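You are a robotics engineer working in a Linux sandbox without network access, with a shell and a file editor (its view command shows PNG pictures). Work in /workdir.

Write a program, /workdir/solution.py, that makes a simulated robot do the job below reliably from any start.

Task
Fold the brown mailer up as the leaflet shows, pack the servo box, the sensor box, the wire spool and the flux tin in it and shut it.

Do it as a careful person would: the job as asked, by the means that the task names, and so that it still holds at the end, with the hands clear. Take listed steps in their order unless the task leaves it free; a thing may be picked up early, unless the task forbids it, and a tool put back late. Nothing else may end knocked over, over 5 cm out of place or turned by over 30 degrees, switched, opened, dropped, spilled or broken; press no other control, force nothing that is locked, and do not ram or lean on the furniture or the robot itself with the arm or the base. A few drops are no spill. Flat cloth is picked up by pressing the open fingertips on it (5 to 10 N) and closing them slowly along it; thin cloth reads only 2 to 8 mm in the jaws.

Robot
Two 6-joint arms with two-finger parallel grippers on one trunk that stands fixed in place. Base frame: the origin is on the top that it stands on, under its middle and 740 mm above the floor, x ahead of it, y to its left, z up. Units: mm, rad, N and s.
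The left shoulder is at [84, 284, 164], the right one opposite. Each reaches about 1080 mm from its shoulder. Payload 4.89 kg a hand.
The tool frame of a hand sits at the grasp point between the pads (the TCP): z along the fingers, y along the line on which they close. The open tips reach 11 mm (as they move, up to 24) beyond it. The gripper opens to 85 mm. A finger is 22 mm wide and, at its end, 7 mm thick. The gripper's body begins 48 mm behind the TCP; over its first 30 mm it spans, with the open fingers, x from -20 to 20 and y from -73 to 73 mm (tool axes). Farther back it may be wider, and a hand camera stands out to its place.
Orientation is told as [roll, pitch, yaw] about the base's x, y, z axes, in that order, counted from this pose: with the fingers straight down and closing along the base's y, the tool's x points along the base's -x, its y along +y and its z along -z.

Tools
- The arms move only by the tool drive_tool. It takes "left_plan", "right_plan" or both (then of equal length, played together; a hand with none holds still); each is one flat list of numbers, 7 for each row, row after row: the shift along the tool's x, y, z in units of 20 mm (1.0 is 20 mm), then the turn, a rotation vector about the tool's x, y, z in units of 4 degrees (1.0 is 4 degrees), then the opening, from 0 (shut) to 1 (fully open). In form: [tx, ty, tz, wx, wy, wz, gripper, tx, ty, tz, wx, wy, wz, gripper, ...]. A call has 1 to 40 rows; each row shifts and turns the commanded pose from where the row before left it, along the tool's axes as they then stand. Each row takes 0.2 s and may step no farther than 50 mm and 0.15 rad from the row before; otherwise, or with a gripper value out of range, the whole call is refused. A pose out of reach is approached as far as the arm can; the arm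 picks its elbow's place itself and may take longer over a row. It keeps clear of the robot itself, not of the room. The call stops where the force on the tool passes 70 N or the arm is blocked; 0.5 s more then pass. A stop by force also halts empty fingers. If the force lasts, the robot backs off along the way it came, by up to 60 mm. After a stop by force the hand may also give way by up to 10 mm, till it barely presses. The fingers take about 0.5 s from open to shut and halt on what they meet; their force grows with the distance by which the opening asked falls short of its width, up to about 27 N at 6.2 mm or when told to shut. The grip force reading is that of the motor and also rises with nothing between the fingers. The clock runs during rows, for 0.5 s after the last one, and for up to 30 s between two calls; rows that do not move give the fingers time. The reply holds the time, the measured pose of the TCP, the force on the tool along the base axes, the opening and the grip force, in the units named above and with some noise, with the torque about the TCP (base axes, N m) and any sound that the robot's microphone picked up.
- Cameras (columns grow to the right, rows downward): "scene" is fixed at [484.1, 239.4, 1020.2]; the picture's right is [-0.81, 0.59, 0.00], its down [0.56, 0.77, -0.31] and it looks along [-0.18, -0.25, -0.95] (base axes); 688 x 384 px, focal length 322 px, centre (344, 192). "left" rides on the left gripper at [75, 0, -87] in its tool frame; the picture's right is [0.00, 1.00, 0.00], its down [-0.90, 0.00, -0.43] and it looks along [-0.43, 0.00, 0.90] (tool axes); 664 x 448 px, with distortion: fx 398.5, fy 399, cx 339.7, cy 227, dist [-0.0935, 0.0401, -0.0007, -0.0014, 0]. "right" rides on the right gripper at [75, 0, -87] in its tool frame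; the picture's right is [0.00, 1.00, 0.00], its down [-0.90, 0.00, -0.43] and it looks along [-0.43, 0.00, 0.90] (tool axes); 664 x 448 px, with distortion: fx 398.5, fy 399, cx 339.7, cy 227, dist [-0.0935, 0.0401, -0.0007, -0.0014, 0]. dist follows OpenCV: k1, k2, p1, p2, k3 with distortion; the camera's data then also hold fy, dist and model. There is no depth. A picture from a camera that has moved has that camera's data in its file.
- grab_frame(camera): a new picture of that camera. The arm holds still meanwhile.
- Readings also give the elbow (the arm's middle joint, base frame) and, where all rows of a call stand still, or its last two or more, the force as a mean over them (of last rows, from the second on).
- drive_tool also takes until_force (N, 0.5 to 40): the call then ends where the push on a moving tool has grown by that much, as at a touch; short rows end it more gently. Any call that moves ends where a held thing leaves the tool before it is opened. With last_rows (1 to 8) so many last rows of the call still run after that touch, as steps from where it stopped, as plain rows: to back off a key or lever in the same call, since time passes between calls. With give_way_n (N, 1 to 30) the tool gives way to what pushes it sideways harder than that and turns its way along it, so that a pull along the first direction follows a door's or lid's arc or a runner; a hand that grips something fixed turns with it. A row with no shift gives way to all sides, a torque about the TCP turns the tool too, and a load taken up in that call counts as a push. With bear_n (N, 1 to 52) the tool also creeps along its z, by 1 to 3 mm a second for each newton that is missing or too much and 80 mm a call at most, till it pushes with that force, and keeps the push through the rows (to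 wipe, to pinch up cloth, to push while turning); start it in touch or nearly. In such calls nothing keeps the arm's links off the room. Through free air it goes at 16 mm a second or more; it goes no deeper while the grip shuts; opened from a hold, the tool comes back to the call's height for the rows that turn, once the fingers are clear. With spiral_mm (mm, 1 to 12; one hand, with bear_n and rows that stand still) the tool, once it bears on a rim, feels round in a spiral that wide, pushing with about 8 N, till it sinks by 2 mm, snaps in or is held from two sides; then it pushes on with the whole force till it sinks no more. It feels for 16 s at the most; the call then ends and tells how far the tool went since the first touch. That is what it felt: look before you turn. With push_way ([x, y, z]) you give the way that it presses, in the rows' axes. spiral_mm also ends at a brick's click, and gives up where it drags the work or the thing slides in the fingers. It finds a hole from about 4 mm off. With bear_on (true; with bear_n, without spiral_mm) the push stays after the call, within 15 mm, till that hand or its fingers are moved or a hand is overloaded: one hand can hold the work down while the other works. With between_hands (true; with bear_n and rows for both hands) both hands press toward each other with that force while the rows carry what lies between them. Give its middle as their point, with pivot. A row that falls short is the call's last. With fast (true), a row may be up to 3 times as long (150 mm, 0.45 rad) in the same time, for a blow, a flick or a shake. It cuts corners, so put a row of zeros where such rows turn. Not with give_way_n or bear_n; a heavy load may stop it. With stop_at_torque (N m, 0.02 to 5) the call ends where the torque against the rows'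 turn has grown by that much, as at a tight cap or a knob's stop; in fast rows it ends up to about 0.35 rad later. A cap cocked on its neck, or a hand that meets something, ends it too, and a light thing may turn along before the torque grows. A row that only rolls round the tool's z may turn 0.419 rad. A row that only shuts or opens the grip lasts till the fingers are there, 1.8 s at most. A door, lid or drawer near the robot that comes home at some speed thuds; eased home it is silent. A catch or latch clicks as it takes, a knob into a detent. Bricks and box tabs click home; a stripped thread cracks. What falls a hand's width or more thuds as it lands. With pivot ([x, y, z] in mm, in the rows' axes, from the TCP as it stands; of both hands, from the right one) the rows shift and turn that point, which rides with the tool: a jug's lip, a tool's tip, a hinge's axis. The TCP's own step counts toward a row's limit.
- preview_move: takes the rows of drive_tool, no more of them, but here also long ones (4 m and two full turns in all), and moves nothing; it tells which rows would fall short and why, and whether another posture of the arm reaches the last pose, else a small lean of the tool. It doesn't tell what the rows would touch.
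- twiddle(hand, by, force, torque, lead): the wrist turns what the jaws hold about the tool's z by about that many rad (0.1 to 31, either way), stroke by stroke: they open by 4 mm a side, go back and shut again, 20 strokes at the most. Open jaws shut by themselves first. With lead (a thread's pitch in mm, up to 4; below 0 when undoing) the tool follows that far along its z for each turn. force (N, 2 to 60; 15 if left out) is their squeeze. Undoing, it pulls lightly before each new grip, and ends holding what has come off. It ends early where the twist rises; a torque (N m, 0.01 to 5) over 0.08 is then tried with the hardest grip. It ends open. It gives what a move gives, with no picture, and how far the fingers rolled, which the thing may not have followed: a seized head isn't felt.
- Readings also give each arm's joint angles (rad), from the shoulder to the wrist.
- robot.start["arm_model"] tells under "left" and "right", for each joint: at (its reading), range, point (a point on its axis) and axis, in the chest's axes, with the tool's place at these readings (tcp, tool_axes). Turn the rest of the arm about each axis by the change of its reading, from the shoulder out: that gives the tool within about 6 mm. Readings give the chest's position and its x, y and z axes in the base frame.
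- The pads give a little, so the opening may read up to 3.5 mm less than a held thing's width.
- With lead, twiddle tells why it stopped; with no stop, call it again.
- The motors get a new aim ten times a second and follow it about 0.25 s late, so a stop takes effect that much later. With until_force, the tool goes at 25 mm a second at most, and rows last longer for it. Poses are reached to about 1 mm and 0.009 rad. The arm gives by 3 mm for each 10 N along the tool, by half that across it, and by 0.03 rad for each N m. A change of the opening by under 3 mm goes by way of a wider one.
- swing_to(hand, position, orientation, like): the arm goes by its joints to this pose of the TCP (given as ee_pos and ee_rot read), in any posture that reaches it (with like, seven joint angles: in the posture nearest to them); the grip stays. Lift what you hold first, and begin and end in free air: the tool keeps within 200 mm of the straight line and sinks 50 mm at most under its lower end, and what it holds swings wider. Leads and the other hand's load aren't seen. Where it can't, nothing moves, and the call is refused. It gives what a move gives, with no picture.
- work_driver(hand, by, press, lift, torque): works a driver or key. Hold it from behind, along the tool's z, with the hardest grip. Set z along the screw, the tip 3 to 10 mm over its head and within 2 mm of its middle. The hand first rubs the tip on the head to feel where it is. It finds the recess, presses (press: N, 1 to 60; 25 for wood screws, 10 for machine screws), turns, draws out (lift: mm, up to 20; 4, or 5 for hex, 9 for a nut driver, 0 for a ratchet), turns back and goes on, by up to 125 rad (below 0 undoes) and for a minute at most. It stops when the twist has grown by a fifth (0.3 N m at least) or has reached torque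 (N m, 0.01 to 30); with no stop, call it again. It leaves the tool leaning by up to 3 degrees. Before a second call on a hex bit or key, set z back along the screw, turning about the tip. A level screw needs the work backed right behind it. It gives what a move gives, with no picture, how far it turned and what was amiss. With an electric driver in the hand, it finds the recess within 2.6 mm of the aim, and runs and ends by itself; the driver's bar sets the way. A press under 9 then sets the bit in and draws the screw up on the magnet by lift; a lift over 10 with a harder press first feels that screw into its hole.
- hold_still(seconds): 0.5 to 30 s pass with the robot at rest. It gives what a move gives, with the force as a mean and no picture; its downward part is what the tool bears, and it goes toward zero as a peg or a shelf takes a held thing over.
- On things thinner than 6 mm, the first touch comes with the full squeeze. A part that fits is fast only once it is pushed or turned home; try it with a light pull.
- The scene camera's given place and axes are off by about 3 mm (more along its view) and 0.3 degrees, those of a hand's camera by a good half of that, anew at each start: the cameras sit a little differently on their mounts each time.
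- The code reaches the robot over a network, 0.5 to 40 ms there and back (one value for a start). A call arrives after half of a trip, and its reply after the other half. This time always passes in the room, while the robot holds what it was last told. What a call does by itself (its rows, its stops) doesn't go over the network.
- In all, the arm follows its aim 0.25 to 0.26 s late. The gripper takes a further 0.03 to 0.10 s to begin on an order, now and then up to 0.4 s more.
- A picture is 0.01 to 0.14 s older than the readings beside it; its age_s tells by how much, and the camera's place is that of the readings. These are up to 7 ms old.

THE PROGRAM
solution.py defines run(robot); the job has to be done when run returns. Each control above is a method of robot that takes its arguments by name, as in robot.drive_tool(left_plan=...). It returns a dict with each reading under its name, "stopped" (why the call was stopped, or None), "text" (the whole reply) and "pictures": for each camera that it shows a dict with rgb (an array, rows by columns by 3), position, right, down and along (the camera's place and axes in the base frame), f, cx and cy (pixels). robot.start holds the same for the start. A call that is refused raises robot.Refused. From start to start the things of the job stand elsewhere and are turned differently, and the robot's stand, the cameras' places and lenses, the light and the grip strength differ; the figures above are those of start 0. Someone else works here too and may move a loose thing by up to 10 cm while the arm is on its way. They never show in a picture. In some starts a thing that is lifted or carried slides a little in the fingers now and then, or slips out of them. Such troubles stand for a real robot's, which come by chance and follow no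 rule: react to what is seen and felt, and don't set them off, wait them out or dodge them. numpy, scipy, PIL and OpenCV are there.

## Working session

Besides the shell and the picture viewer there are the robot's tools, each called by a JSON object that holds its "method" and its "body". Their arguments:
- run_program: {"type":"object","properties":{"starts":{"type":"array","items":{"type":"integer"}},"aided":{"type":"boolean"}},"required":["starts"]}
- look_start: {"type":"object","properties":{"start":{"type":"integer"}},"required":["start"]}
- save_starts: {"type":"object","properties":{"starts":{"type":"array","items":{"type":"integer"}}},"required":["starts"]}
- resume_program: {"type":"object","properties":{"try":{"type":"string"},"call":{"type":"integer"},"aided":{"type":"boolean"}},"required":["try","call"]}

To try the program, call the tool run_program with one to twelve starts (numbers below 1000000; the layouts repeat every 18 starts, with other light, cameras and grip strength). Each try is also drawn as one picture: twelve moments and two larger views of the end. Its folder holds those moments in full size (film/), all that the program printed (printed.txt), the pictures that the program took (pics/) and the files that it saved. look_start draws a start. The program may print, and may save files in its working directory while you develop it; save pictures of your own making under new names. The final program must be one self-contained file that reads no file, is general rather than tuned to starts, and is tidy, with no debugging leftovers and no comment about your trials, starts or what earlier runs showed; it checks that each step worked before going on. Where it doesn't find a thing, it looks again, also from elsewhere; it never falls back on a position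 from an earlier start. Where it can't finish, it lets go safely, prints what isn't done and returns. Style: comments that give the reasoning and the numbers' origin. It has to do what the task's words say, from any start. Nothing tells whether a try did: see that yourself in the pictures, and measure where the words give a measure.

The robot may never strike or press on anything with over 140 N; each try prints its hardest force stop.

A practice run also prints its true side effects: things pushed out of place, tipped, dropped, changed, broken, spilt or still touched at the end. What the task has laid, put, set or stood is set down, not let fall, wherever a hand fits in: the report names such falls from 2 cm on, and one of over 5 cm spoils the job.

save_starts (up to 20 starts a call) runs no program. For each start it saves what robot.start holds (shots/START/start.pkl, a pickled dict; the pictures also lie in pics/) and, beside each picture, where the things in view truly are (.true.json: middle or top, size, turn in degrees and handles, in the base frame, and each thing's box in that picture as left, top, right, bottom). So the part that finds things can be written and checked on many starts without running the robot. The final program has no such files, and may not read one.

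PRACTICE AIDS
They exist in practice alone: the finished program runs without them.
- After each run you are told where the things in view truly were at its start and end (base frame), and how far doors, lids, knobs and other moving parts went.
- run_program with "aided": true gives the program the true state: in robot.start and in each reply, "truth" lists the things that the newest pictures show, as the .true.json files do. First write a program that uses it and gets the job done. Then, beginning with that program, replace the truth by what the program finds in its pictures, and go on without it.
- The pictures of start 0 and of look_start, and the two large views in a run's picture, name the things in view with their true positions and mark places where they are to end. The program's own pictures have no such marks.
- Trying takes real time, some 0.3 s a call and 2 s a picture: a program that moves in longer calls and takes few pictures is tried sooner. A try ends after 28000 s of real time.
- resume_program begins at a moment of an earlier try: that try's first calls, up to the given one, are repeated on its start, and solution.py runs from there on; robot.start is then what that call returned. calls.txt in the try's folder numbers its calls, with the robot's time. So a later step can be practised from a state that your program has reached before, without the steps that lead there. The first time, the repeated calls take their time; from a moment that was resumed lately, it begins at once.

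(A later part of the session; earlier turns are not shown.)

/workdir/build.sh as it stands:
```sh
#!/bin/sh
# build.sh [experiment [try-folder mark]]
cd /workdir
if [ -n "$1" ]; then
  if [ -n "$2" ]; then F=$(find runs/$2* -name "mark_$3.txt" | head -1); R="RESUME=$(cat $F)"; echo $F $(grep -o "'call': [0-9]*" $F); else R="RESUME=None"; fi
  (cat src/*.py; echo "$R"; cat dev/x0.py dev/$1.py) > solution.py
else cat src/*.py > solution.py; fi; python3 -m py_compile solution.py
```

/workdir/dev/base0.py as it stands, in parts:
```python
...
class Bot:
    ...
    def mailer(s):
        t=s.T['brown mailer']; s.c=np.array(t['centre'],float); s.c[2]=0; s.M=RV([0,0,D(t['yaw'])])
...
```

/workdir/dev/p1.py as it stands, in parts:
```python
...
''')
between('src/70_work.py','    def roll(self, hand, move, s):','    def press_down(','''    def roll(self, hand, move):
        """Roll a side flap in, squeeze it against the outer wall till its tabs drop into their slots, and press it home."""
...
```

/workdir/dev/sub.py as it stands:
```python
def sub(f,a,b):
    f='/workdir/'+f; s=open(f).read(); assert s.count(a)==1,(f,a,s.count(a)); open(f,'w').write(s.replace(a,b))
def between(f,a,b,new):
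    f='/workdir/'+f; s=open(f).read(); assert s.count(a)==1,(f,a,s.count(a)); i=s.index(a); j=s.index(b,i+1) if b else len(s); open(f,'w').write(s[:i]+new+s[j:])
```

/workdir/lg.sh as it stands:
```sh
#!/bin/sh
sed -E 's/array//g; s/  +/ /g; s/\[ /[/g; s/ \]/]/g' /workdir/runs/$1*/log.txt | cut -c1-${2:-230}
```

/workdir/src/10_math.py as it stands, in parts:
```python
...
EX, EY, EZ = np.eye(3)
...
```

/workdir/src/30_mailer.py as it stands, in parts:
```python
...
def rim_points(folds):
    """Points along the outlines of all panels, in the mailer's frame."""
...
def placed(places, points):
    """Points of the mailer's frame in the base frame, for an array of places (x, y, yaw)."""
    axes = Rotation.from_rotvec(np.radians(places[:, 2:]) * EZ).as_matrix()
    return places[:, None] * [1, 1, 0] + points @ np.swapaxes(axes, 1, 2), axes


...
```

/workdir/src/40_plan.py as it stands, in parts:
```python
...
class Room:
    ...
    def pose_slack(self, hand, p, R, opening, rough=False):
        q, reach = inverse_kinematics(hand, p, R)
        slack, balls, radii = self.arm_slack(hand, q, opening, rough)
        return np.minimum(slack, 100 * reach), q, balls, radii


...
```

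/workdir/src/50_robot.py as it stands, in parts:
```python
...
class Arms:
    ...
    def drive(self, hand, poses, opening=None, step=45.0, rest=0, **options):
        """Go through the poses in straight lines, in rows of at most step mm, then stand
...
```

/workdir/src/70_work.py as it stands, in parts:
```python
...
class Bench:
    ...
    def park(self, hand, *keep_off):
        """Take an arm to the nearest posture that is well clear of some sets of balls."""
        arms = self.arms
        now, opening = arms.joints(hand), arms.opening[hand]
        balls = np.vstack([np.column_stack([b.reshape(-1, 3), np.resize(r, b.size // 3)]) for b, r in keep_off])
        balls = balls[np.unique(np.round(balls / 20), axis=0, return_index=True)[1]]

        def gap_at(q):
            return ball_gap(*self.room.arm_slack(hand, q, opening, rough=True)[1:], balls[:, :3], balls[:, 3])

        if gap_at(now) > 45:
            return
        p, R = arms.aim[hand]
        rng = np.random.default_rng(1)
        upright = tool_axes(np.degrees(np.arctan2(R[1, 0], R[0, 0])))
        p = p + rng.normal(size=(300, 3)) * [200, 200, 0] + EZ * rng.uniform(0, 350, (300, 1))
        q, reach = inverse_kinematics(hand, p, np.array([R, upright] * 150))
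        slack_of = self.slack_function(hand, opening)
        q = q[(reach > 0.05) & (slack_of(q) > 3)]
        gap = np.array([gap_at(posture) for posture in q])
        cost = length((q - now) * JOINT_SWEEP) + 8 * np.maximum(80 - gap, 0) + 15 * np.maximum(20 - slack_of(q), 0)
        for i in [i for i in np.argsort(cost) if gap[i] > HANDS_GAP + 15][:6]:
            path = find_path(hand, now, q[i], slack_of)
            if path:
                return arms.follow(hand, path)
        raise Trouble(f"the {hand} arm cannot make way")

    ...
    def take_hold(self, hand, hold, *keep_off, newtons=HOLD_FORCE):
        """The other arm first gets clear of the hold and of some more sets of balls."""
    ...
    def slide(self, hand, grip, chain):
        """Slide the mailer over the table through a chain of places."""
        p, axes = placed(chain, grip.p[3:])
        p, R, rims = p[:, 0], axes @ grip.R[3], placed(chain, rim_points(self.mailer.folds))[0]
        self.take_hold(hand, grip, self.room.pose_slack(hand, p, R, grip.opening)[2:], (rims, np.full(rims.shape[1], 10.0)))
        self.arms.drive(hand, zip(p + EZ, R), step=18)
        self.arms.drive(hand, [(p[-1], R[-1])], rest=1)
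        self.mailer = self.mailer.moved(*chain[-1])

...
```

{"method": "resume_program", "body": {"try": "runs/036_start2", "call": 303, "aided": true}}

```text
start 2: the program crashed; ended at 753 s after 50 calls; force stops 0; side effects: none; picture: runs/038_start2/film.png
truly, at the start (base frame, mm): brown mailer middle [323.0, -148.0, 2.0], turned 96.0 degrees; servo box middle [182.0, 310.0, 17.0], turned -95.0 degrees; brown mailer inside top [319.0, -149.0, 3.0], turned 96.0 degrees; sensor box middle [282.0, 203.0, 17.0], turned -105.0 degrees; wire spool middle [168.0, 221.0, 17.0], turned -99.0 degrees; flux tin middle [296.0, 292.0, 17.0], turned -79.0 degrees; packing board middle [234.0, 256.0, 4.0], turned -99.0 degrees; brown mailer right front ear middle [395.0, -26.0, 2.0], turned to -0.0 degrees (shut 90.0, open 0.0); brown mailer front wall middle [408.0, -140.0, 2.0], turned to -0.0 degrees (shut 90.0, open 0.0); brown mailer left front ear middle [418.0, -254.0, 2.0], turned to -0.0 degrees (shut 90.0, open 0.0); brown mailer right outer wall middle [311.0, -26.0, 2.0], turned to -0.0 degrees (shut 90.0, open 0.0); brown mailer right wall top middle [308.0, 6.0, 2.0], turned to 0.0 degrees (shut 90.0, open 0.0); brown mailer right inner wall middle [305.0, 38.0, 2.0], turned to 0.0 degrees (shut 90.0, open 0.0); brown mailer left outer wall middle [335.0, -270.0, 2.0], turned to -0.0 degrees (shut 90.0, open 0.0); brown mailer left wall top middle [338.0, -302.0, 2.0], turned to 0.0 degrees (shut 90.0, open 0.0); brown mailer right back ear middle [228.0, -42.0, 2.0], turned to 0.0 degrees (shut 90.0, open 0.0)
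truly, at the end (base frame, mm): brown mailer middle [60.0, -167.0, 2.0], turned 8.0 degrees; servo box middle [182.0, 310.0, 17.0], turned -95.0 degrees; brown mailer inside top [59.0, -163.0, 3.0], turned 8.0 degrees; sensor box middle [282.0, 203.0, 17.0], turned -105.0 degrees; wire spool middle [168.0, 221.0, 17.0], turned -99.0 degrees; flux tin middle [296.0, 292.0, 17.0], turned -79.0 degrees; brown mailer front wall middle [67.0, -223.0, 30.0], turned to 89.5 degrees (shut 90.0, open 0.0); brown mailer left front ear middle [-25.0, -211.0, 29.0], turned to 89.5 degrees (shut 90.0, open 0.0); brown mailer left wall top middle [-30.0, -179.0, 60.0], turned to 89.3 degrees (shut 90.0, open 0.0); brown mailer left inner wall middle [-26.0, -179.0, 31.0], turned to 90.0 degrees (shut 90.0, open 0.0); brown mailer left outer wall middle [-33.0, -180.0, 31.0], turned to 89.5 degrees (shut 90.0, open 0.0); brown mailer left back ear middle [-34.0, -146.0, 31.0], turned to 89.5 degrees (shut 90.0, open 0.0); brown mailer back wall middle [52.0, -109.0, 31.0], turned to 86.9 degrees (shut 90.0, open 0.0); brown mailer right wall top middle [149.0, -155.0, 59.0], turned to 91.4 degrees (shut 90.0, open 0.0); brown mailer right inner wall middle [145.0, -155.0, 31.0], turned to 87.9 degrees (shut 90.0, open 0.0); brown mailer right outer wall middle [152.0, -154.0, 31.0], turned to 89.5 degrees (shut 90.0, open 0.0)
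truly, parts that move: brown mailer right front ear turns from 90 (shut) to 0 (open) degrees: -0 at the start, -0 to 89.5 on the way, 89.5 at the end; brown mailer front wall turns from 90 (shut) to 0 (open) degrees: -0 at the start, -0 to 89.5 on the way, 89.5 at the end; brown mailer left front ear turns from 90 (shut) to 0 (open) degrees: -0 at the start, -0 to 89.7 on the way, 89.5 at the end; brown mailer right outer wall turns from 90 (shut) to 0 (open) degrees: -0 at the start, -0 to 90.3 on the way, 89.5 at the end; brown mailer right wall top turns from 90 (shut) to 0 (open) degrees: 0 at the start, 0 to 93 on the way, 91.4 at the end; brown mailer right inner wall turns from 90 (shut) to 0 (open) degrees: 0 at the start, 0 to 99.5 on the way, 87.9 at the end; brown mailer left outer wall turns from 90 (shut) to 0 (open) degrees: -0 at the start, -0 to 90 on the way, 89.5 at the end; brown mailer left wall top turns from 90 (shut) to 0 (open) degrees: 0 at the start, 0 to 89.4 on the way, 89.3 at the end
Traceback (most recent call last):
  File "solution.py", line 1542, in run
    if stage(b,'wing%d'%s): do(b,wing_pushes(F(),s),'push',tuck_clamps(F()),['tuck'],dwell=10)
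                            ~~^^^^^^^^^^^^^^^^^^^^^^^^^^^^^^^^^^^^^^^^^^^^^^^^^^^^^^^^^^^^^^^^
  File "solution.py", line 1501, in do
    hand,move=b.prepare(task); truth_mailer(b,[hand] if LOOK else []); spy.log=LOG
              ~~~~~~~~~^^^^^^
  File "solution.py", line 1325, in prepare
    self.take_hold(OTHER[hand], hold)
    ~~~~~~~~~~~~~~^^^^^^^^^^^^^^^^^^^
  File "solution.py", line 1269, in take_hold
    self.let_go()
    ~~~~~~~~~~~^^
  File "solution.py", line 1292, in let_go
    self.arms.drive(hand, poses[1::-1], step=30)
    ~~~~~~~~~~~~~~~^^^^^^^^^^^^^^^^^^^^^^^^^^^^^
  File "solution.py", line 485, in drive
    raise Trouble(f"the {hand} arm did not get through: {stopped or 'it fell short'}")
<run_path>.Trouble: the left arm did not get through: it fell short
```

```bash
cd /workdir; ./lg.sh 038 190
```

```text
== STAGE end 303
truth [312.0, -57.0, 2.0] 158.0 front?=88 back?=86 lid=-29 tuck?=23 fe+?=89 be+?=89 o+?=89 t+=79 i+=99 fe-=88 be-=87 o-=51 t-=53 i-=64
task 0.1s 0.0s (0.0, 'left', ([88.8, -10. , 94.1]), ([0., 0., -100.]), None)
truth [312.0, -57.0, 2.0] 158.0 front=88 back?=86 lid=-29 tuck?=23 fe+?=89 be+?=89 o+?=89 t+=79 i+?=99 fe-=88 be-=87 o-=51 t-=53 i-=64
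 #306 l t655 [88.1 -8.7 93.8] F [-0.8 -0.2 0.3] w0.0 H [-0.4 0. 0.3] [0. 0.] 158.0 
 #307 l t658 [86.2 -7.9 84.5] F [-0.2 -0.6 4.8] w0.0 t+=93 i+=86 H [-0.5 -0.5 -0.6] [0. 0.] 158.0 stopped in row 12 (left hand): the force on the tool changed by as muc 
 #308 l t660 [86.2 -7.9 84.5] F [0.2 -0.2 3.8] w0.0 H [-0.1 0.7 0.3] [0. 0.] 158.0 
 #309 l t662 [87.6 -9.4 93.6] F [-0.1 0.4 0.1] w0.0 i+=86 H [1.1 0. -0.9] [0. 0.] 158.0 
 #310 l t662 [88.7 -10. 124.6] F [0.7 0.2 0.2] w0.0 H [-0.1 -1.2 0.3] [0. 0.] 158.0 
truth [312.0, -57.0, 2.0] 158.0 front?=88 back?=86 lid?=-29 tuck?=23 fe+?=89 be+?=89 o+=89 t+=92 i+=86 fe-=88 be-=87 o-=51 t-=53 i-=64
task 0.3s 0.2s (-6.8, 'left', ([-91.9, -14.4, 54.8]), ([0. , 34.2, -94.]), (([89.8, 20. , 51.8]), ([0., 0., -100.])))
truth [313.0, -57.0, 2.0] 158.0 front?=88 back=87 lid?=-29 tuck?=23 fe+?=89 be+=89 o+=89 t+=93 i+=87 fe-=88 be-?=87 o-=51 t-=53 i-=64
 #318 l t679 [-100.8 -12.1 54.2] F [0.8 0.1 0.7] w80.0 H [-0.1 -0.4 -0.3] [0. 0.] 158.0 
 #319 l t681 [-56.2 -14.5 66.5] F [-1.2 0.1 0.4] w80.5 fe-=89 be-=89 o-=88 H [1.6 0.4 -0.1] [0. 0.] 158.0 
 #320 l t685 [-56.2 -14.5 66.5] F [-1.1 0.1 -0.1] w80.5 H [1.4 -0.6 0.3] [0. 0.] 158.0 
 #321 l t687 [-78. -17.8 78.5] F [-0.9 0.6 -0.4] w34.1 fe-=89 o-=89 H [0.4 -0.7 -0.3] [0. 0.] 158.0 1 
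 #322 l t690 [-79.3 -16.5 36.9] F [-0.2 0. 0.6] w34.1 fe-=89 o-=87 t-=72 i-=82 H [-0.3 1. 0.3] [0. 0.] 158.0 
 #323 l t691 [-81.8 -16.9 37.1] F [-1.3 0. 0.] w25.5 fe-=89 o-=89 t-=75 i-=86 H [1.1 0.2 0.2] [0. 0.] 158.0 
 #324 l t692 [-85.3 -17.1 37.6] F [-0.8 0.3 0.5] w19.3 t-=77 i-=91 H [1.4 -0.2 -0.3] [0. 0.] 158.0 
 #325 l t693 [-87.8 -17.4 38.1] F [0.5 0.7 1.2] w14.9 be-=89 t-=71 i-=102 H [-1.1 -2. -0.6] [0. 0.] 158.0 
 #326 l t694 [-89.6 -17.2 38.] F [-0.9 0.5 2.3] w9.7 o-=90 t-=70 i-=109 H [1.8 -0.5 0.] [0. 0.] 158.0 
 #327 l t700 [-89.7 -17.2 38.] F [-0.3 0.3 2.7] w9.7 t-=70 i-=109 H [1.3 0.1 -0.5] [0. 0.] 158.0 
 #328 l t701 [-89.7 -17.2 38.] F [-0.4 0.3 2.4] w9.7 H [1.2 -0.3 -0.4] [0. 0.] 158.0 
 #329 l t703 [-90. -17.4 35.8] F [4.2 -0.6 14.7] w9.2 t-=80 i-=99 H [0.6 -1.4 0.2] [0. 0.] 158.0 ['heard: click, click']
 #330 l t705 [-90. -17.4 35.8] F [-0.1 0.3 0.4] w9.7 H [-0.7 0.1 -0.1] [0. 0.] 158.0 
 #331 l t706 [-89.9 -17.4 35.7] F [0.3 0. 0.1] w10.4 i-=98 H [-0.3 0.1 0.5] [0. 0.] 158.0 
 #332 l t708 [-89.9 -17.3 35.6] F [0.3 0. 0.2] w33.8 i-=98 H [-1.2 -0. 0.] [0. 0.] 158.0 
 #333 l t709 [-90.1 -19.4 99.2] F [-0.3 0.3 0.7] w33.8 H [0.6 0.1 0.1] [0. 0.] 158.0 
 #334 l t710 [-89.1 -16.5 88.8] F [0.1 0.3 -0.1] w0.0 H [0.3 -0.4 -0.6] [0. 0.] 158.0 
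 #335 l t713 [-88.9 -16.8 87.] F [4.1 0.6 25.4] w0.0 t-=89 i-=90 H [-0.3 -0.4 -0.2] [0. 0.] 158.0 stopped in row 9 (left hand): the force on the tool changed by as much 
 #336 l t715 [-88.9 -16.7 87.] F [0.2 -0.1 2.8] w0.0 H [0.8 0.2 -0.1] [0. 0.] 158.0 
 #337 l t716 [-89.4 -21.4 100.] F [-0.4 0.6 0.2] w0.0 H [0.9 0.8 0.4] [0. 0.] 158.0 
 #338 l t717 [-90.5 -28.3 117.1] F [-1. 0.1 -0.3] w0.0 back=86 H [0.2 -0. 0.6] [0. 0.] 158.0 
truth [313.0, -57.0, 2.0] 158.0 front=88 back=86 lid?=-29 tuck?=23 fe+?=89 be+=89 o+?=89 t+=92 i+=87 fe-=89 be-?=89 o-=89 t-=89 i-=90
== STAGE wing1 343
slid [313. -57. 158.] [61. -169. 8.]
truth [60.0, -167.0, 2.0] 8.0 front=89 back=86 lid=-29 tuck?=23 fe+?=89 be+=89 o+?=89 t+=91 i+=87 fe-=89 be-?=89 o-=89 t-=89 i-=90
task 0.5s 63.3s (-1.2, 'left', ([139.5, 114.1, 121.9]), ([-70.7, -20.1, -67.8]), (([40. , 125.4, 186.7]), ([0. , -17. , -98.5])))
```

```bash
cd /workdir; tail -8 runs/038_start2/calls.txt | cut -c1-600; cat runs/038_start2/printed.txt | head; ls runs/038_start2
```

```text
346 738.5 s drive_tool
347 740.0 s drive_tool
348 741.7 s drive_tool
349 748.5 s drive_tool
350 749.4 s drive_tool
351 750.9 s drive_tool
352 752.2 s drive_tool
353 753.0 s drive_tool
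Traceback (most recent call last):
  File "solution.py", line 1542, in run
    if stage(b,'wing%d'%s): do(b,wing_pushes(F(),s),'push',tuck_clamps(F()),['tuck'],dwell=10)
                            ~~^^^^^^^^^^^^^^^^^^^^^^^^^^^^^^^^^^^^^^^^^^^^^^^^^^^^^^^^^^^^^^^^
  File "solution.py", line 1501, in do
    hand,move=b.prepare(task); truth_mailer(b,[hand] if LOOK else []); spy.log=LOG
calls.txt
film
film.png
log.txt
mark_wing1.txt
pics
printed.txt
solution.py
```

View /workdir/runs/038_start2/film.png

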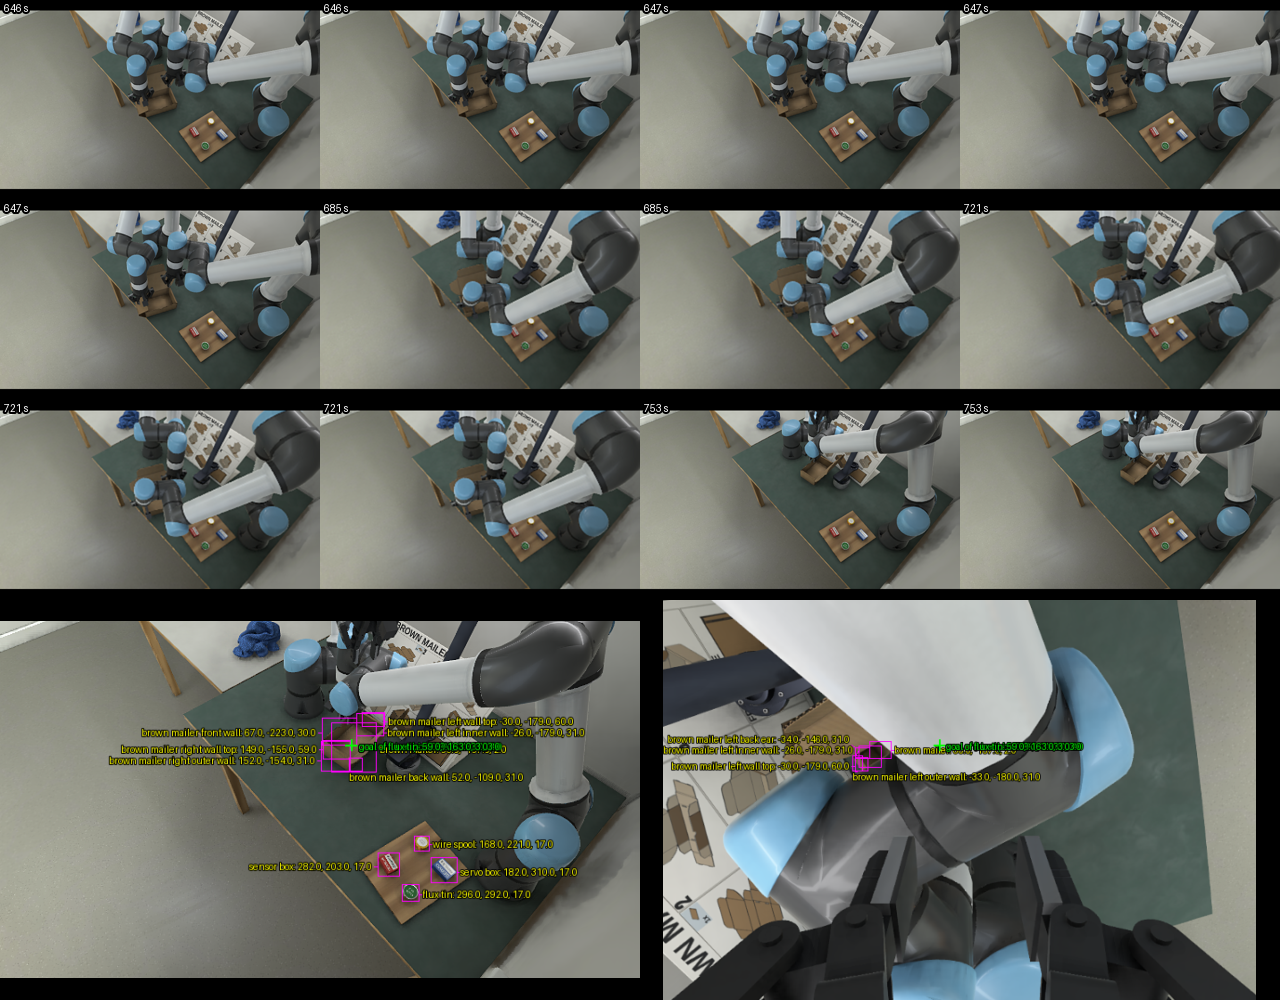

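```bash
cd /workdir; cat > dev/p3.py <<'EOF'
from sub import *
between('src/70_work.py','''        p, axes = placed(chain, grip.p[3:])''','''        self.arms.drive(hand, zip(p + EZ, R), step=18)''','''        p, axes = placed(chain, grip.p)
        R, rims = axes @ grip.R[3], placed(chain, rim_points(self.mailer.folds))[0]
        passed = self.room.pose_slack(hand, np.vstack([p[:, 3], p[-1]]), np.vstack([R, R[[-1] * 4]]), grip.opening)[2:]
        self.take_hold(hand, grip, passed, (rims, np.full(rims.shape[1], 10.0)))
        p = p[:, 3]
''')
sub('src/70_work.py','''        balls = balls[np.unique(np.round(balls / 20), axis=0, return_index=True)[1]]
''','''        balls = np.vstack([balls, balls + [0, 0, 70, 0]])  # an arm that hangs just over the other one boxes it in
        balls = balls[np.unique(np.round(balls / 25), axis=0, return_index=True)[1]]
''')
EOF
cd dev; python3 p3.py; cd ..; ./build.sh x3 036 end
```

```text
runs/036_start2/mark_end.txt 'call': 303
```

{"method": "resume_program", "body": {"try": "runs/036_start2", "call": 303, "aided": true}}

```text
start 2: the program ran to its end; ended at 965 s after 168 calls; force stops 0; side effects: none; picture: runs/039_start2/film.png
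truly, at the start (base frame, mm): brown mailer middle [323.0, -148.0, 2.0], turned 96.0 degrees; servo box middle [182.0, 310.0, 17.0], turned -95.0 degrees; brown mailer inside top [319.0, -149.0, 3.0], turned 96.0 degrees; sensor box middle [282.0, 203.0, 17.0], turned -105.0 degrees; wire spool middle [168.0, 221.0, 17.0], turned -99.0 degrees; flux tin middle [296.0, 292.0, 17.0], turned -79.0 degrees; packing board middle [234.0, 256.0, 4.0], turned -99.0 degrees; brown mailer right front ear middle [395.0, -26.0, 2.0], turned to -0.0 degrees (shut 90.0, open 0.0); brown mailer front wall middle [408.0, -140.0, 2.0], turned to -0.0 degrees (shut 90.0, open 0.0); brown mailer left front ear middle [418.0, -254.0, 2.0], turned to -0.0 degrees (shut 90.0, open 0.0); brown mailer right outer wall middle [311.0, -26.0, 2.0], turned to -0.0 degrees (shut 90.0, open 0.0); brown mailer right wall top middle [308.0, 6.0, 2.0], turned to 0.0 degrees (shut 90.0, open 0.0); brown mailer right inner wall middle [305.0, 38.0, 2.0], turned to 0.0 degrees (shut 90.0, open 0.0); brown mailer left outer wall middle [335.0, -270.0, 2.0], turned to -0.0 degrees (shut 90.0, open 0.0); brown mailer left wall top middle [338.0, -302.0, 2.0], turned to 0.0 degrees (shut 90.0, open 0.0); brown mailer right back ear middle [228.0, -42.0, 2.0], turned to 0.0 degrees (shut 90.0, open 0.0)
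truly, at the end (base frame, mm): brown mailer middle [322.0, 12.0, 2.0], turned 109.0 degrees; servo box middle [182.0, 310.0, 17.0], turned -95.0 degrees; sensor box middle [282.0, 203.0, 17.0], turned -105.0 degrees; wire spool middle [168.0, 221.0, 17.0], turned -99.0 degrees; flux tin middle [296.0, 292.0, 17.0], turned -79.0 degrees; brown mailer lid middle [310.0, 8.0, 93.0], turned to 51.6 degrees (shut 90.0, open 0.0); brown mailer tuck flap middle [375.0, 30.0, 123.0], turned to 46.9 degrees (shut 90.0, open 0.0); brown mailer left lid wing middle [350.0, -64.0, 77.0], turned to 93.4 degrees (shut 90.0, open 0.0); brown mailer left wall top middle [352.0, -73.0, 60.0], turned to 82.5 degrees (shut 90.0, open 0.0); brown mailer right lid wing middle [297.0, 88.0, 77.0], turned to 93.8 degrees (shut 90.0, open 0.0); brown mailer left outer wall middle [353.0, -76.0, 31.0], turned to 89.6 degrees (shut 90.0, open 0.0); brown mailer left inner wall middle [350.0, -70.0, 32.0], turned to 96.7 degrees (shut 90.0, open 0.0); brown mailer left front ear middle [384.0, -62.0, 32.0], turned to 89.5 degrees (shut 90.0, open 0.0); brown mailer right wall top middle [293.0, 97.0, 59.0], turned to 91.3 degrees (shut 90.0, open 0.0); brown mailer back wall middle [269.0, -6.0, 31.0], turned to 90.5 degrees (shut 90.0, open 0.0); brown mailer front wall middle [378.0, 31.0, 30.0], turned to 84.4 degrees (shut 90.0, open 0.0)
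truly, parts that move: brown mailer right front ear turns from 90 (shut) to 0 (open) degrees: -0 at the start, -0 to 89.5 on the way, 89.5 at the end; brown mailer front wall turns from 90 (shut) to 0 (open) degrees: -0 at the start, -0 to 89.3 on the way, 84.4 at the end; brown mailer left front ear turns from 90 (shut) to 0 (open) degrees: -0 at the start, -0 to 91 on the way, 89.5 at the end; brown mailer right outer wall turns from 90 (shut) to 0 (open) degrees: -0 at the start, -0 to 90.2 on the way, 89.5 at the end; brown mailer right wall top turns from 90 (shut) to 0 (open) degrees: 0 at the start, 0 to 93.3 on the way, 91.3 at the end; brown mailer right inner wall turns from 90 (shut) to 0 (open) degrees: 0 at the start, 0 to 99.5 on the way, 88 at the end; brown mailer left outer wall turns from 90 (shut) to 0 (open) degrees: -0 at the start, -0 to 90.5 on the way, 89.6 at the end; brown mailer left wall top turns from 90 (shut) to 0 (open) degrees: 0 at the start, 0 to 82.5 on the way, 82.5 at the end
```

```bash
cd /workdir; ./lg.sh 039 190 | sed -n '20,$p'
```

```text
 #326 l t692 [-88.4 -18. 37.1] F [-0.1 -0.4 2.7] w13.0 be-=89 o-=89 t-=74 i-=104 H [1. 0.7 0.2] [0. 0.] 158.0 stopped in row 3 (left hand): the held thing left the tool; the comman 
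 #327 l t693 [-88.3 -18.1 38.2] F [-0.5 0.1 0.9] w13.0 H [0.3 0.8 0.2] [0. 0.] 158.0 
 #328 l t694 [-89.9 -18.8 39.1] F [-1.2 0.5 0.2] w9.5 t-=76 H [0.5 -0.7 -0.5] [0. 0.] 158.0 
 #329 l t700 [-90. -18.9 39.1] F [-0.9 0.2 -0.1] w9.5 H [1.6 0.9 0.5] [0. 0.] 158.0 
 #330 l t701 [-90. -18.9 39.2] F [-1. -0. 0.2] w9.5 H [1.3 -0.8 -0.9] [0. 0.] 158.0 
 #331 l t703 [-90.6 -18.3 36.9] F [3.5 -0.5 12.9] w8.9 t-=80 i-=100 H [-0.7 -0.9 1.3] [0. 0.] 158.0 ['heard: click, click']
 #332 l t704 [-90.4 -18.2 37.] F [0.2 -0. 0.8] w9.5 H [-0.5 0.4 0.5] [0. 0.] 158.0 
 #333 l t705 [-90.3 -18.1 36.9] F [0.5 -0.2 0.] w10.3 i-=99 H [-1.2 0.1 -0.4] [0. 0.] 158.0 
 #334 l t707 [-90.2 -18.1 36.8] F [-0.1 0.1 -0.2] w34.3 H [0.2 0.2 0.2] [0. 0.] 158.0 
 #335 l t708 [-86.8 -20.5 100.2] F [0.8 -0. 0.] w34.3 H [0.5 -0.4 -0.1] [0. 0.] 158.0 
 #336 l t710 [-88.5 -17. 90.6] F [-0.1 0.3 -0.1] w0.0 H [-0.4 -0.5 0.] [0. 0.] 158.0 
 #337 l t712 [-88.8 -18.2 87.9] F [1.4 0.5 3.8] w0.0 t-=82 i-=96 H [-0.6 -0. 0.1] [0. 0.] 158.0 stopped in row 8 (left hand): the force on the tool changed by as much 
 #338 l t714 [-88.8 -18.2 87.9] F [0.3 -0.2 3.4] w0.0 H [-1. -0.6 -0.6] [0. 0.] 158.0 
 #339 l t715 [-89.5 -20.9 99.6] F [0.4 0.9 -0.7] w0.0 H [0.1 0.8 0.5] [0. 0.] 158.0 
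 #340 l t716 [-87.6 -29.1 118.1] F [0. -0.1 -0.3] w0.0 back=87 H [-0.1 0.7 0.] [0. 0.] 158.0 
truth [311.0, -56.0, 2.0] 158.0 front?=88 back=87 lid?=-29 tuck?=23 fe+=89 be+=89 o+?=89 t+=93 i+=87 fe-=89 be-?=89 o-=89 t-=82 i-=96
== STAGE wing1 345
slid [311. -56. 158.] [339. -224. 113.]
truth [339.0, -224.0, 2.0] 113.0 front=89 back=87 lid?=-29 tuck?=23 fe+=89 be+=89 o+?=89 t+=91 i+=87 fe-=89 be-=89 o-=89 t-=82 i-=96
task 0.3s 46.6s (-1.5, 'left', ([136.4, 110. , 127.8]), ([-42.3, -25.7, -86.9]), (([40. , 125.1, 186.8]), ([0. , -16.8, -98.6])))
truth [340.0, -222.0, 2.0] 113.0 front?=89 back=87 lid=-29 tuck=23 fe+=89 be+=89 o+?=89 t+=91 i+=87 fe-?=89 be-=89 o-?=89 t-=82 i-?=96
 #361 l t764 [137.4 126.7 127.3] F [-0.9 0.5 -0.3] w0.0 H [-0.3 -0.3 -0.6] [0. 0.] 113.0 
 #362 l t766 [132.1 72.3 140.3] F [0.8 0.8 -0.4] w0.0 lid=-30 tuck=24 w+=47 H [-1.1 -1.4 0.2] [-2.1 -2.4] 112.0 
 #363 l t769 [97. 56.9 140.9] F [2.5 -1.3 0.1] w0.0 lid=-29 w+=104 H [-2.2 0.5 0.4] [-2.2 -0.1] 113.0 
 #364 l t770 [67. 69.3 133.8] F [0.1 -1.6 0.7] w0.0 tuck=23 w+=157 H [-0.9 1.9 0.2] [-0.9 0.4] 113.0 
 #365 l t781 [67. 69.3 133.7] F [0.3 -1.3 0.3] w0.0 H [-0.2 1. -0.1] [-0.9 0.4] 113.0 
 #366 l t783 [130.1 57.2 140.2] F [0.2 0. -0.2] w0.0 w+=94 H [-0.5 -0.2 0.1] [0. 0.] 113.0 
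 #367 l t784 [178.1 41.3 185.7] F [0.2 0.4 0.4] w0.0 H [0.3 -0.2 0.5] [0. 0.] 113.0 
truth [340.0, -222.0, 2.0] 113.0 front?=89 back=87 lid=-29 tuck=23 fe+?=89 be+=89 w+=94 o+=89 t+=91 i+=87 fe-?=89 be-=89 o-?=89 t-=82 i-?=96
== STAGE wing-1 372
slid [340. -222. 113.] [312. 2. 113.]
truth [312.0, 1.0, 2.0] 113.0 front=89 back=87 lid?=-29 tuck?=23 fe+?=89 be+?=89 w+?=94 o+=89 t+=91 i+=87 fe-=89 be-=89 o-=89 t-=82 i-=96
task 0.4s 45.9s (-1.5, 'right', ([-136.1, 109.5, 128.3]), ([42.3, -25.4, -87.]), (([0. , 124.2, 187.3]), ([0. , -16.3, -98.7])))
truth [313.0, 2.0, 2.0] 113.0 front?=89 back=87 lid=-29 tuck=23 fe+?=89 be+=89 w+=94 o+?=89 t+=91 i+?=87 fe-?=89 be-=89 o-=89 t-=82 i-?=96
 #388 r t824 [-133.8 124.5 127.8] F [0.5 0.6 -0.3] w0.0 lid=-29 H [-0.2 0.3 0.1] [-0.9 0.4] 113.0 
 #389 r t826 [-125.4 70.6 143.6] F [-1.1 1.9 0.] w0.0 lid=-30 tuck=24 w-=55 H [1.1 -1.9 -0.1] [2. -3.] 114.0 1 
 #390 r t828 [-88.2 56. 146.4] F [-1.2 0.3 0.5] w0.0 lid=-30 tuck=23 w-=114 H [1.4 0. -0.7] [1.8 -0.8] 113.0 
 #391 r t830 [-62.2 66.7 138.7] F [-0.8 -1.3 0.2] w0.0 w-=157 H [0.6 1.1 -0.5] [0. 0.] 113.0 
 #392 r t841 [-62.3 66.7 138.8] F [-0.7 -0.9 0.2] w0.0 H [0.2 0.9 -0.2] [0. 0.] 113.0 
 #393 r t843 [-123.7 55.1 147.2] F [0. 0.1 0.5] w0.0 tuck=23 w-=93 H [0.8 1.2 -0.5] [-1.3 -0.5] 113.0 
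 #394 r t844 [-161.1 39.1 204.9] F [-0.6 -0.4 -0.4] w0.0 H [-0.3 0.2 -0.2] [-1.3 -0.5] 113.0 
truth [314.0, 1.0, 2.0] 113.0 front?=89 back=87 lid=-29 tuck=23 fe+?=89 be+?=89 w+=93 o+?=89 t+=91 i+?=87 fe-?=89 be-=89 w-=93 o-=89 t-=82 i-=96
== STAGE tuck 399
task 0.3s 0.1s (-3.1, 'left', ([0. , 124.7, 186.9]), ([0. , -16.3, -98.7]), (([-104.8, 0. , 75.2]), ([37.5, -0. , -92.7])))
truth [314.0, 1.0, 2.0] 113.0 front=89 back=87 lid=-29 tuck=23 fe+?=89 be+?=89 w+?=93 o+?=89 t+?=91 i+?=87 fe-=90 be-=90 w-=93 o-=90 t-=82 i-=96
 #406 l t860 [0.8 122.4 186.2] F [0.3 -0.2 0.1] w48.1 H [-2.1 2.1 31.] [0. 0.] 113.0 
 #407 l t862 [0.9 122.6 186.5] F [-0. 0.1 0.2] w2.8 lid=-28 tuck=22 H [-0.7 1.9 31.4] [0. 0.] 113.0 
 #408 l t864 [0.6 105.4 185.] F [-1.2 -0.9 1.7] w2.8 tuck=51 H [-0.6 1.8 31.2] [0.9 -0.4] 113.0 
 #409 l t866 [0.5 90.5 175.4] F [3.2 -0.6 2.1] w3.3 lid=-26 tuck=80 H [-1.9 2.3 30.8] [0.9 -0.4] 113.0 
 #410 l t868 [0.5 84.7 165.6] F [-1.3 1.5 4.5] w2.7 tuck=99 H [-1.4 2.1 31.5] [0.9 -0.4] 113.0 
 #411 l t876 [0.7 84.6 165.4] F [-0.4 1.4 4.3] w2.7 H [-0.5 2.3 30.9] [0.9 -0.4] 113.0 
 #412 l t879 [0.4 98.8 182.2] F [0.6 0.4 1.1] w2.7 tuck=63 H [-1.5 1.5 30.9] [0.9 -0.4] 113.0 
 #413 l t879 [0.9 101.5 183.3] F [-1.4 -1.5 0.1] w3.3 lid=-27 tuck=58 H [-0.3 2.1 30.9] [0.9 -0.4] 113.0 
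 #414 l t881 [1.6 102.1 183.7] F [-0.2 -0.4 -0.] w23.8 tuck=58 H [-1.4 1.7 30.3] [0.9 -0.4] 113.0 
 #415 l t882 [1.8 58.9 263.8] F [0.1 0.6 0.3] w23.8 back=86 H [-1.6 1.9 30.8] [0.9 -0.4] 113.0 
truth [314.0, 2.0, 2.0] 113.0 front=89 back=86 lid=-27 tuck=58 fe+?=89 be+?=89 w+?=93 o+?=89 t+?=91 i+?=87 fe-=90 be-=90 w-=93 o-=90 t-=82 i-=96
== STAGE shut 420
task 0.3s 0.1s (-2.3, 'left', ([0. , 132.7, 195.7]), ([0., 0., -100.]), (([-106.8, 0. , 73.5]), ([50. , -0. , -86.6])))
truth [314.0, 4.0, 2.0] 113.0 front=89 back=86 lid=-27 tuck=58 fe+?=89 be+?=89 w+?=93 o+?=89 t+?=91 i+?=87 fe-=91 be-=90 w-=93 o-=90 t-=82 i-=96
 #429 l t900 [1.8 144. 203.3] F [-0.1 0.4 -0.5] w38.2 H [-7.6 5.5 29.8] [0. 0.] 113.0 
 #430 l t902 [1.6 118.8 201.1] F [0.4 0.7 1.8] w38.2 lid=-20 tuck=64 H [-8.1 5.4 29.4] [0. 0.] 113.0 
 #431 l t903 [0.8 94.8 205.7] F [0.3 0.9 1.] w37.2 lid=-12 tuck=68 H [-7.7 4.2 29.5] [0. 0.] 113.0 
 #432 l t904 [1.3 68.6 207.1] F [0.2 1.1 1.] w37.9 H [-7.7 4.8 30.] [0. 0.] 113.0 
 #433 l t906 [1.1 41.9 203.1] F [0.4 0.8 0.6] w37.9 lid=11 tuck=67 H [-7.4 4.6 29.9] [0. 0.] 113.0 
 #434 l t907 [1.4 18.1 194.] F [1.5 0.4 1.3] w37.9 lid=22 tuck=67 H [-6.8 4. 29.6] [0.9 -0.4] 113.0 
 #435 l t908 [1.9 -2.1 181.1] F [-0.6 -0.6 1.2] w37.9 lid=32 tuck=69 H [-5.9 4.8 29.7] [0.9 -0.4] 113.0 
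 #436 l t910 [1.6 -20.2 159.4] F [-0.9 -1.3 2.4] w37.9 lid=44 tuck=75 H [-5.8 3.9 29.4] [0.9 -0.4] 113.0 
 #437 l t911 [-0.5 -29.7 130.4] F [0.7 -3.2 3.2] w38.4 lid=57 tuck=91 H [-4.6 3.5 30.6] [0.9 -0.4] 113.0 
 #438 l t912 [-0.4 -33.9 111.2] F [-0.3 -2.7 5.3] w39.5 lid=67 tuck=95 H [-3.7 5.1 29.3] [0.9 -0.4] 113.0 
 #439 l t913 [-0.4 -37.3 107.4] F [2.1 9.6 29.9] w43.6 front=84 lid=68 tuck=89 H [-4. 4.5 29.9] [0.9 -0.4] 113.0 
 #440 l t914 [-0.7 -43.4 115.] F [-0.2 -1. 1.9] w46.9 lid=62 tuck=70 fe-=89 be-=89 H [0.8 -0.6 -0.6] [1.4 5.9] 114.0 stopped in row 3 (left hand): the held thing left the tool; the comman 
 #441 l t915 [-0.6 -44. 121.2] F [-0.4 0.1 1.5] w37.1 tuck=66 w-=93 H [-1.3 -1.3 4.7] [2.7 6.4] 113.0 
 #442 l t916 [-0.3 -55.6 163.3] F [-1. -0.5 1.5] w38.0 lid=36 tuck=58 H [-1.1 0.7 5.] [5.8 0.8] 109.0 
truth [311.0, 9.0, 2.0] 109.0 front=84 back=90 lid=36 tuck=58 fe+?=89 be+?=89 w+=93 o+?=89 t+?=91 i+?=87 fe-=89 be-?=89 w-=93 o-=89 t-=82 i-=96
== STAGE home 446
task 0.0s 0.0s (0.0, 'left', ([0. , 4.8, 162.6]), ([0., 0., -100.]), None)
truth [310.0, 9.0, 2.0] 109.0 front=84 back?=90 lid=36 tuck=58 fe+?=89 be+?=89 w+=93 o+?=89 t+=91 i+?=87 fe-=89 be-?=89 w-=93 o-=89 t-=82 i-=96
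 #448 l t925 [2.3 4.1 178.3] F [1.2 -0.1 -0.4] w0.1 H [0.6 0.5 -0.4] [0. 0.] 109.0 
 #449 l t926 [1.2 5.2 163.7] F [0.4 -0.3 0.4] w0.1 lid=38 H [0. 0.1 0.] [0. 0.] 109.0 
 #450 l t927 [1.1 4. 155.4] F [-0.3 0.2 -0.2] w0.1 lid=41 tuck=58 H [-0.2 -0.3 -0.4] [-0.3 -0.9] 109.0 
 #451 l t928 [0.3 3.6 147.1] F [0.1 -0.3 0.6] w0.1 lid=44 H [-1.2 0.1 -0.1] [0.3 -2.2] 109.0 
 #452 l t930 [0.2 5.3 139.1] F [-0.2 0.3 0.6] w0.1 lid=47 H [0.5 0.7 -0.3] [0.3 -2.2] 109.0 
 #453 l t931 [1.3 4.3 130.3] F [1. -0.5 0.4] w0.1 lid=52 H [-0.6 -0.1 0.1] [-0. -3.2] 109.0 
 #454 l t932 [-0.1 5.5 123.5] F [-0.6 -0.3 1.] w0.1 lid=56 H [0.6 -0.3 -0.4] [-0.4 -4.1] 109.0 
 #455 l t934 [0.3 4.2 115.1] F [-0.8 0.9 2.] w0.1 lid=62 H [-0.4 0.4 0.1] [-0.4 -4.1] 109.0 
 #456 l t935 [0.1 4.1 109.3] F [0.6 -0.3 2.4] w0.1 lid=67 H [-0.2 -0. 0.] [-0.4 -4.1] 109.0 
 #457 l t936 [-0.2 4.4 100.3] F [-0.4 -0.5 2.6] w0.1 lid=74 H [0.3 0.1 -0.8] [-0.4 -4.1] 109.0 
 #458 l t938 [0.5 4.3 92.2] F [-0.1 -1. 3.2] w0.1 lid=82 tuck=54 H [0.3 -0.2 -0.1] [-0.4 -4.1] 109.0 
 #459 l t939 [0.5 4.3 89.8] F [1.3 0.7 4.7] w0.1 lid=84 tuck=42 H [-0.9 -0.1 -0.1] [-0.4 -4.1] 109.0 stopped in row 4 (left hand): the force on the tool changed by as much 
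 #460 l t948 [1. 4.4 89.9] F [-1.3 -0.7 3.6] w0.1 lid=84 H [0.2 0.5 0.5] [-0.4 -4.1] 109.0 
 #461 l t949 [-0.3 3.1 107.3] F [0.4 0.1 1.2] w0.1 lid=67 tuck=46 H [-0. -0.1 0.5] [-1. -9.2] 109.0 
 #462 l t951 [-0.2 4.1 127.8] F [-0.9 0.5 -0.6] w0.1 lid=51 H [0.3 0.1 -0.2] [-1.1 -12.3] 109.0 
 #463 l t952 [-0.5 5.2 147.] F [0. 0.3 0.3] w0.1 H [-1.1 0.2 0.1] [-1.1 -12.3] 109.0 
 #464 l t953 [-0.3 4.2 162.2] F [-0.2 -0.3 -0.4] w0.1 H [0. 0.3 0.2] [-1.1 -12.3] 109.0 
 #465 l t954 [-0.9 4. 190.5] F [-0.5 -0. -0.5] w0.1 H [1.5 -0.3 0.2] [-1.1 -12.3] 109.0 
truth [322.0, 12.0, 2.0] 109.0 front=84 back=90 lid=51 tuck=46 fe+?=89 be+?=89 w+=93 o+?=89 t+=91 i+?=88 fe-?=89 be-?=89 w-=93 o-=89 t-=82 i-=96
truth [322.0, 12.0, 2.0] 109.0 front=84 back=90 lid=51 tuck=46 fe+?=89 be+?=89 w+=93 o+?=89 t+=91 i+?=88 fe-=89 be-?=89 w-=93 o-=89 t-=82 i-=96
== STAGE fin 471
```

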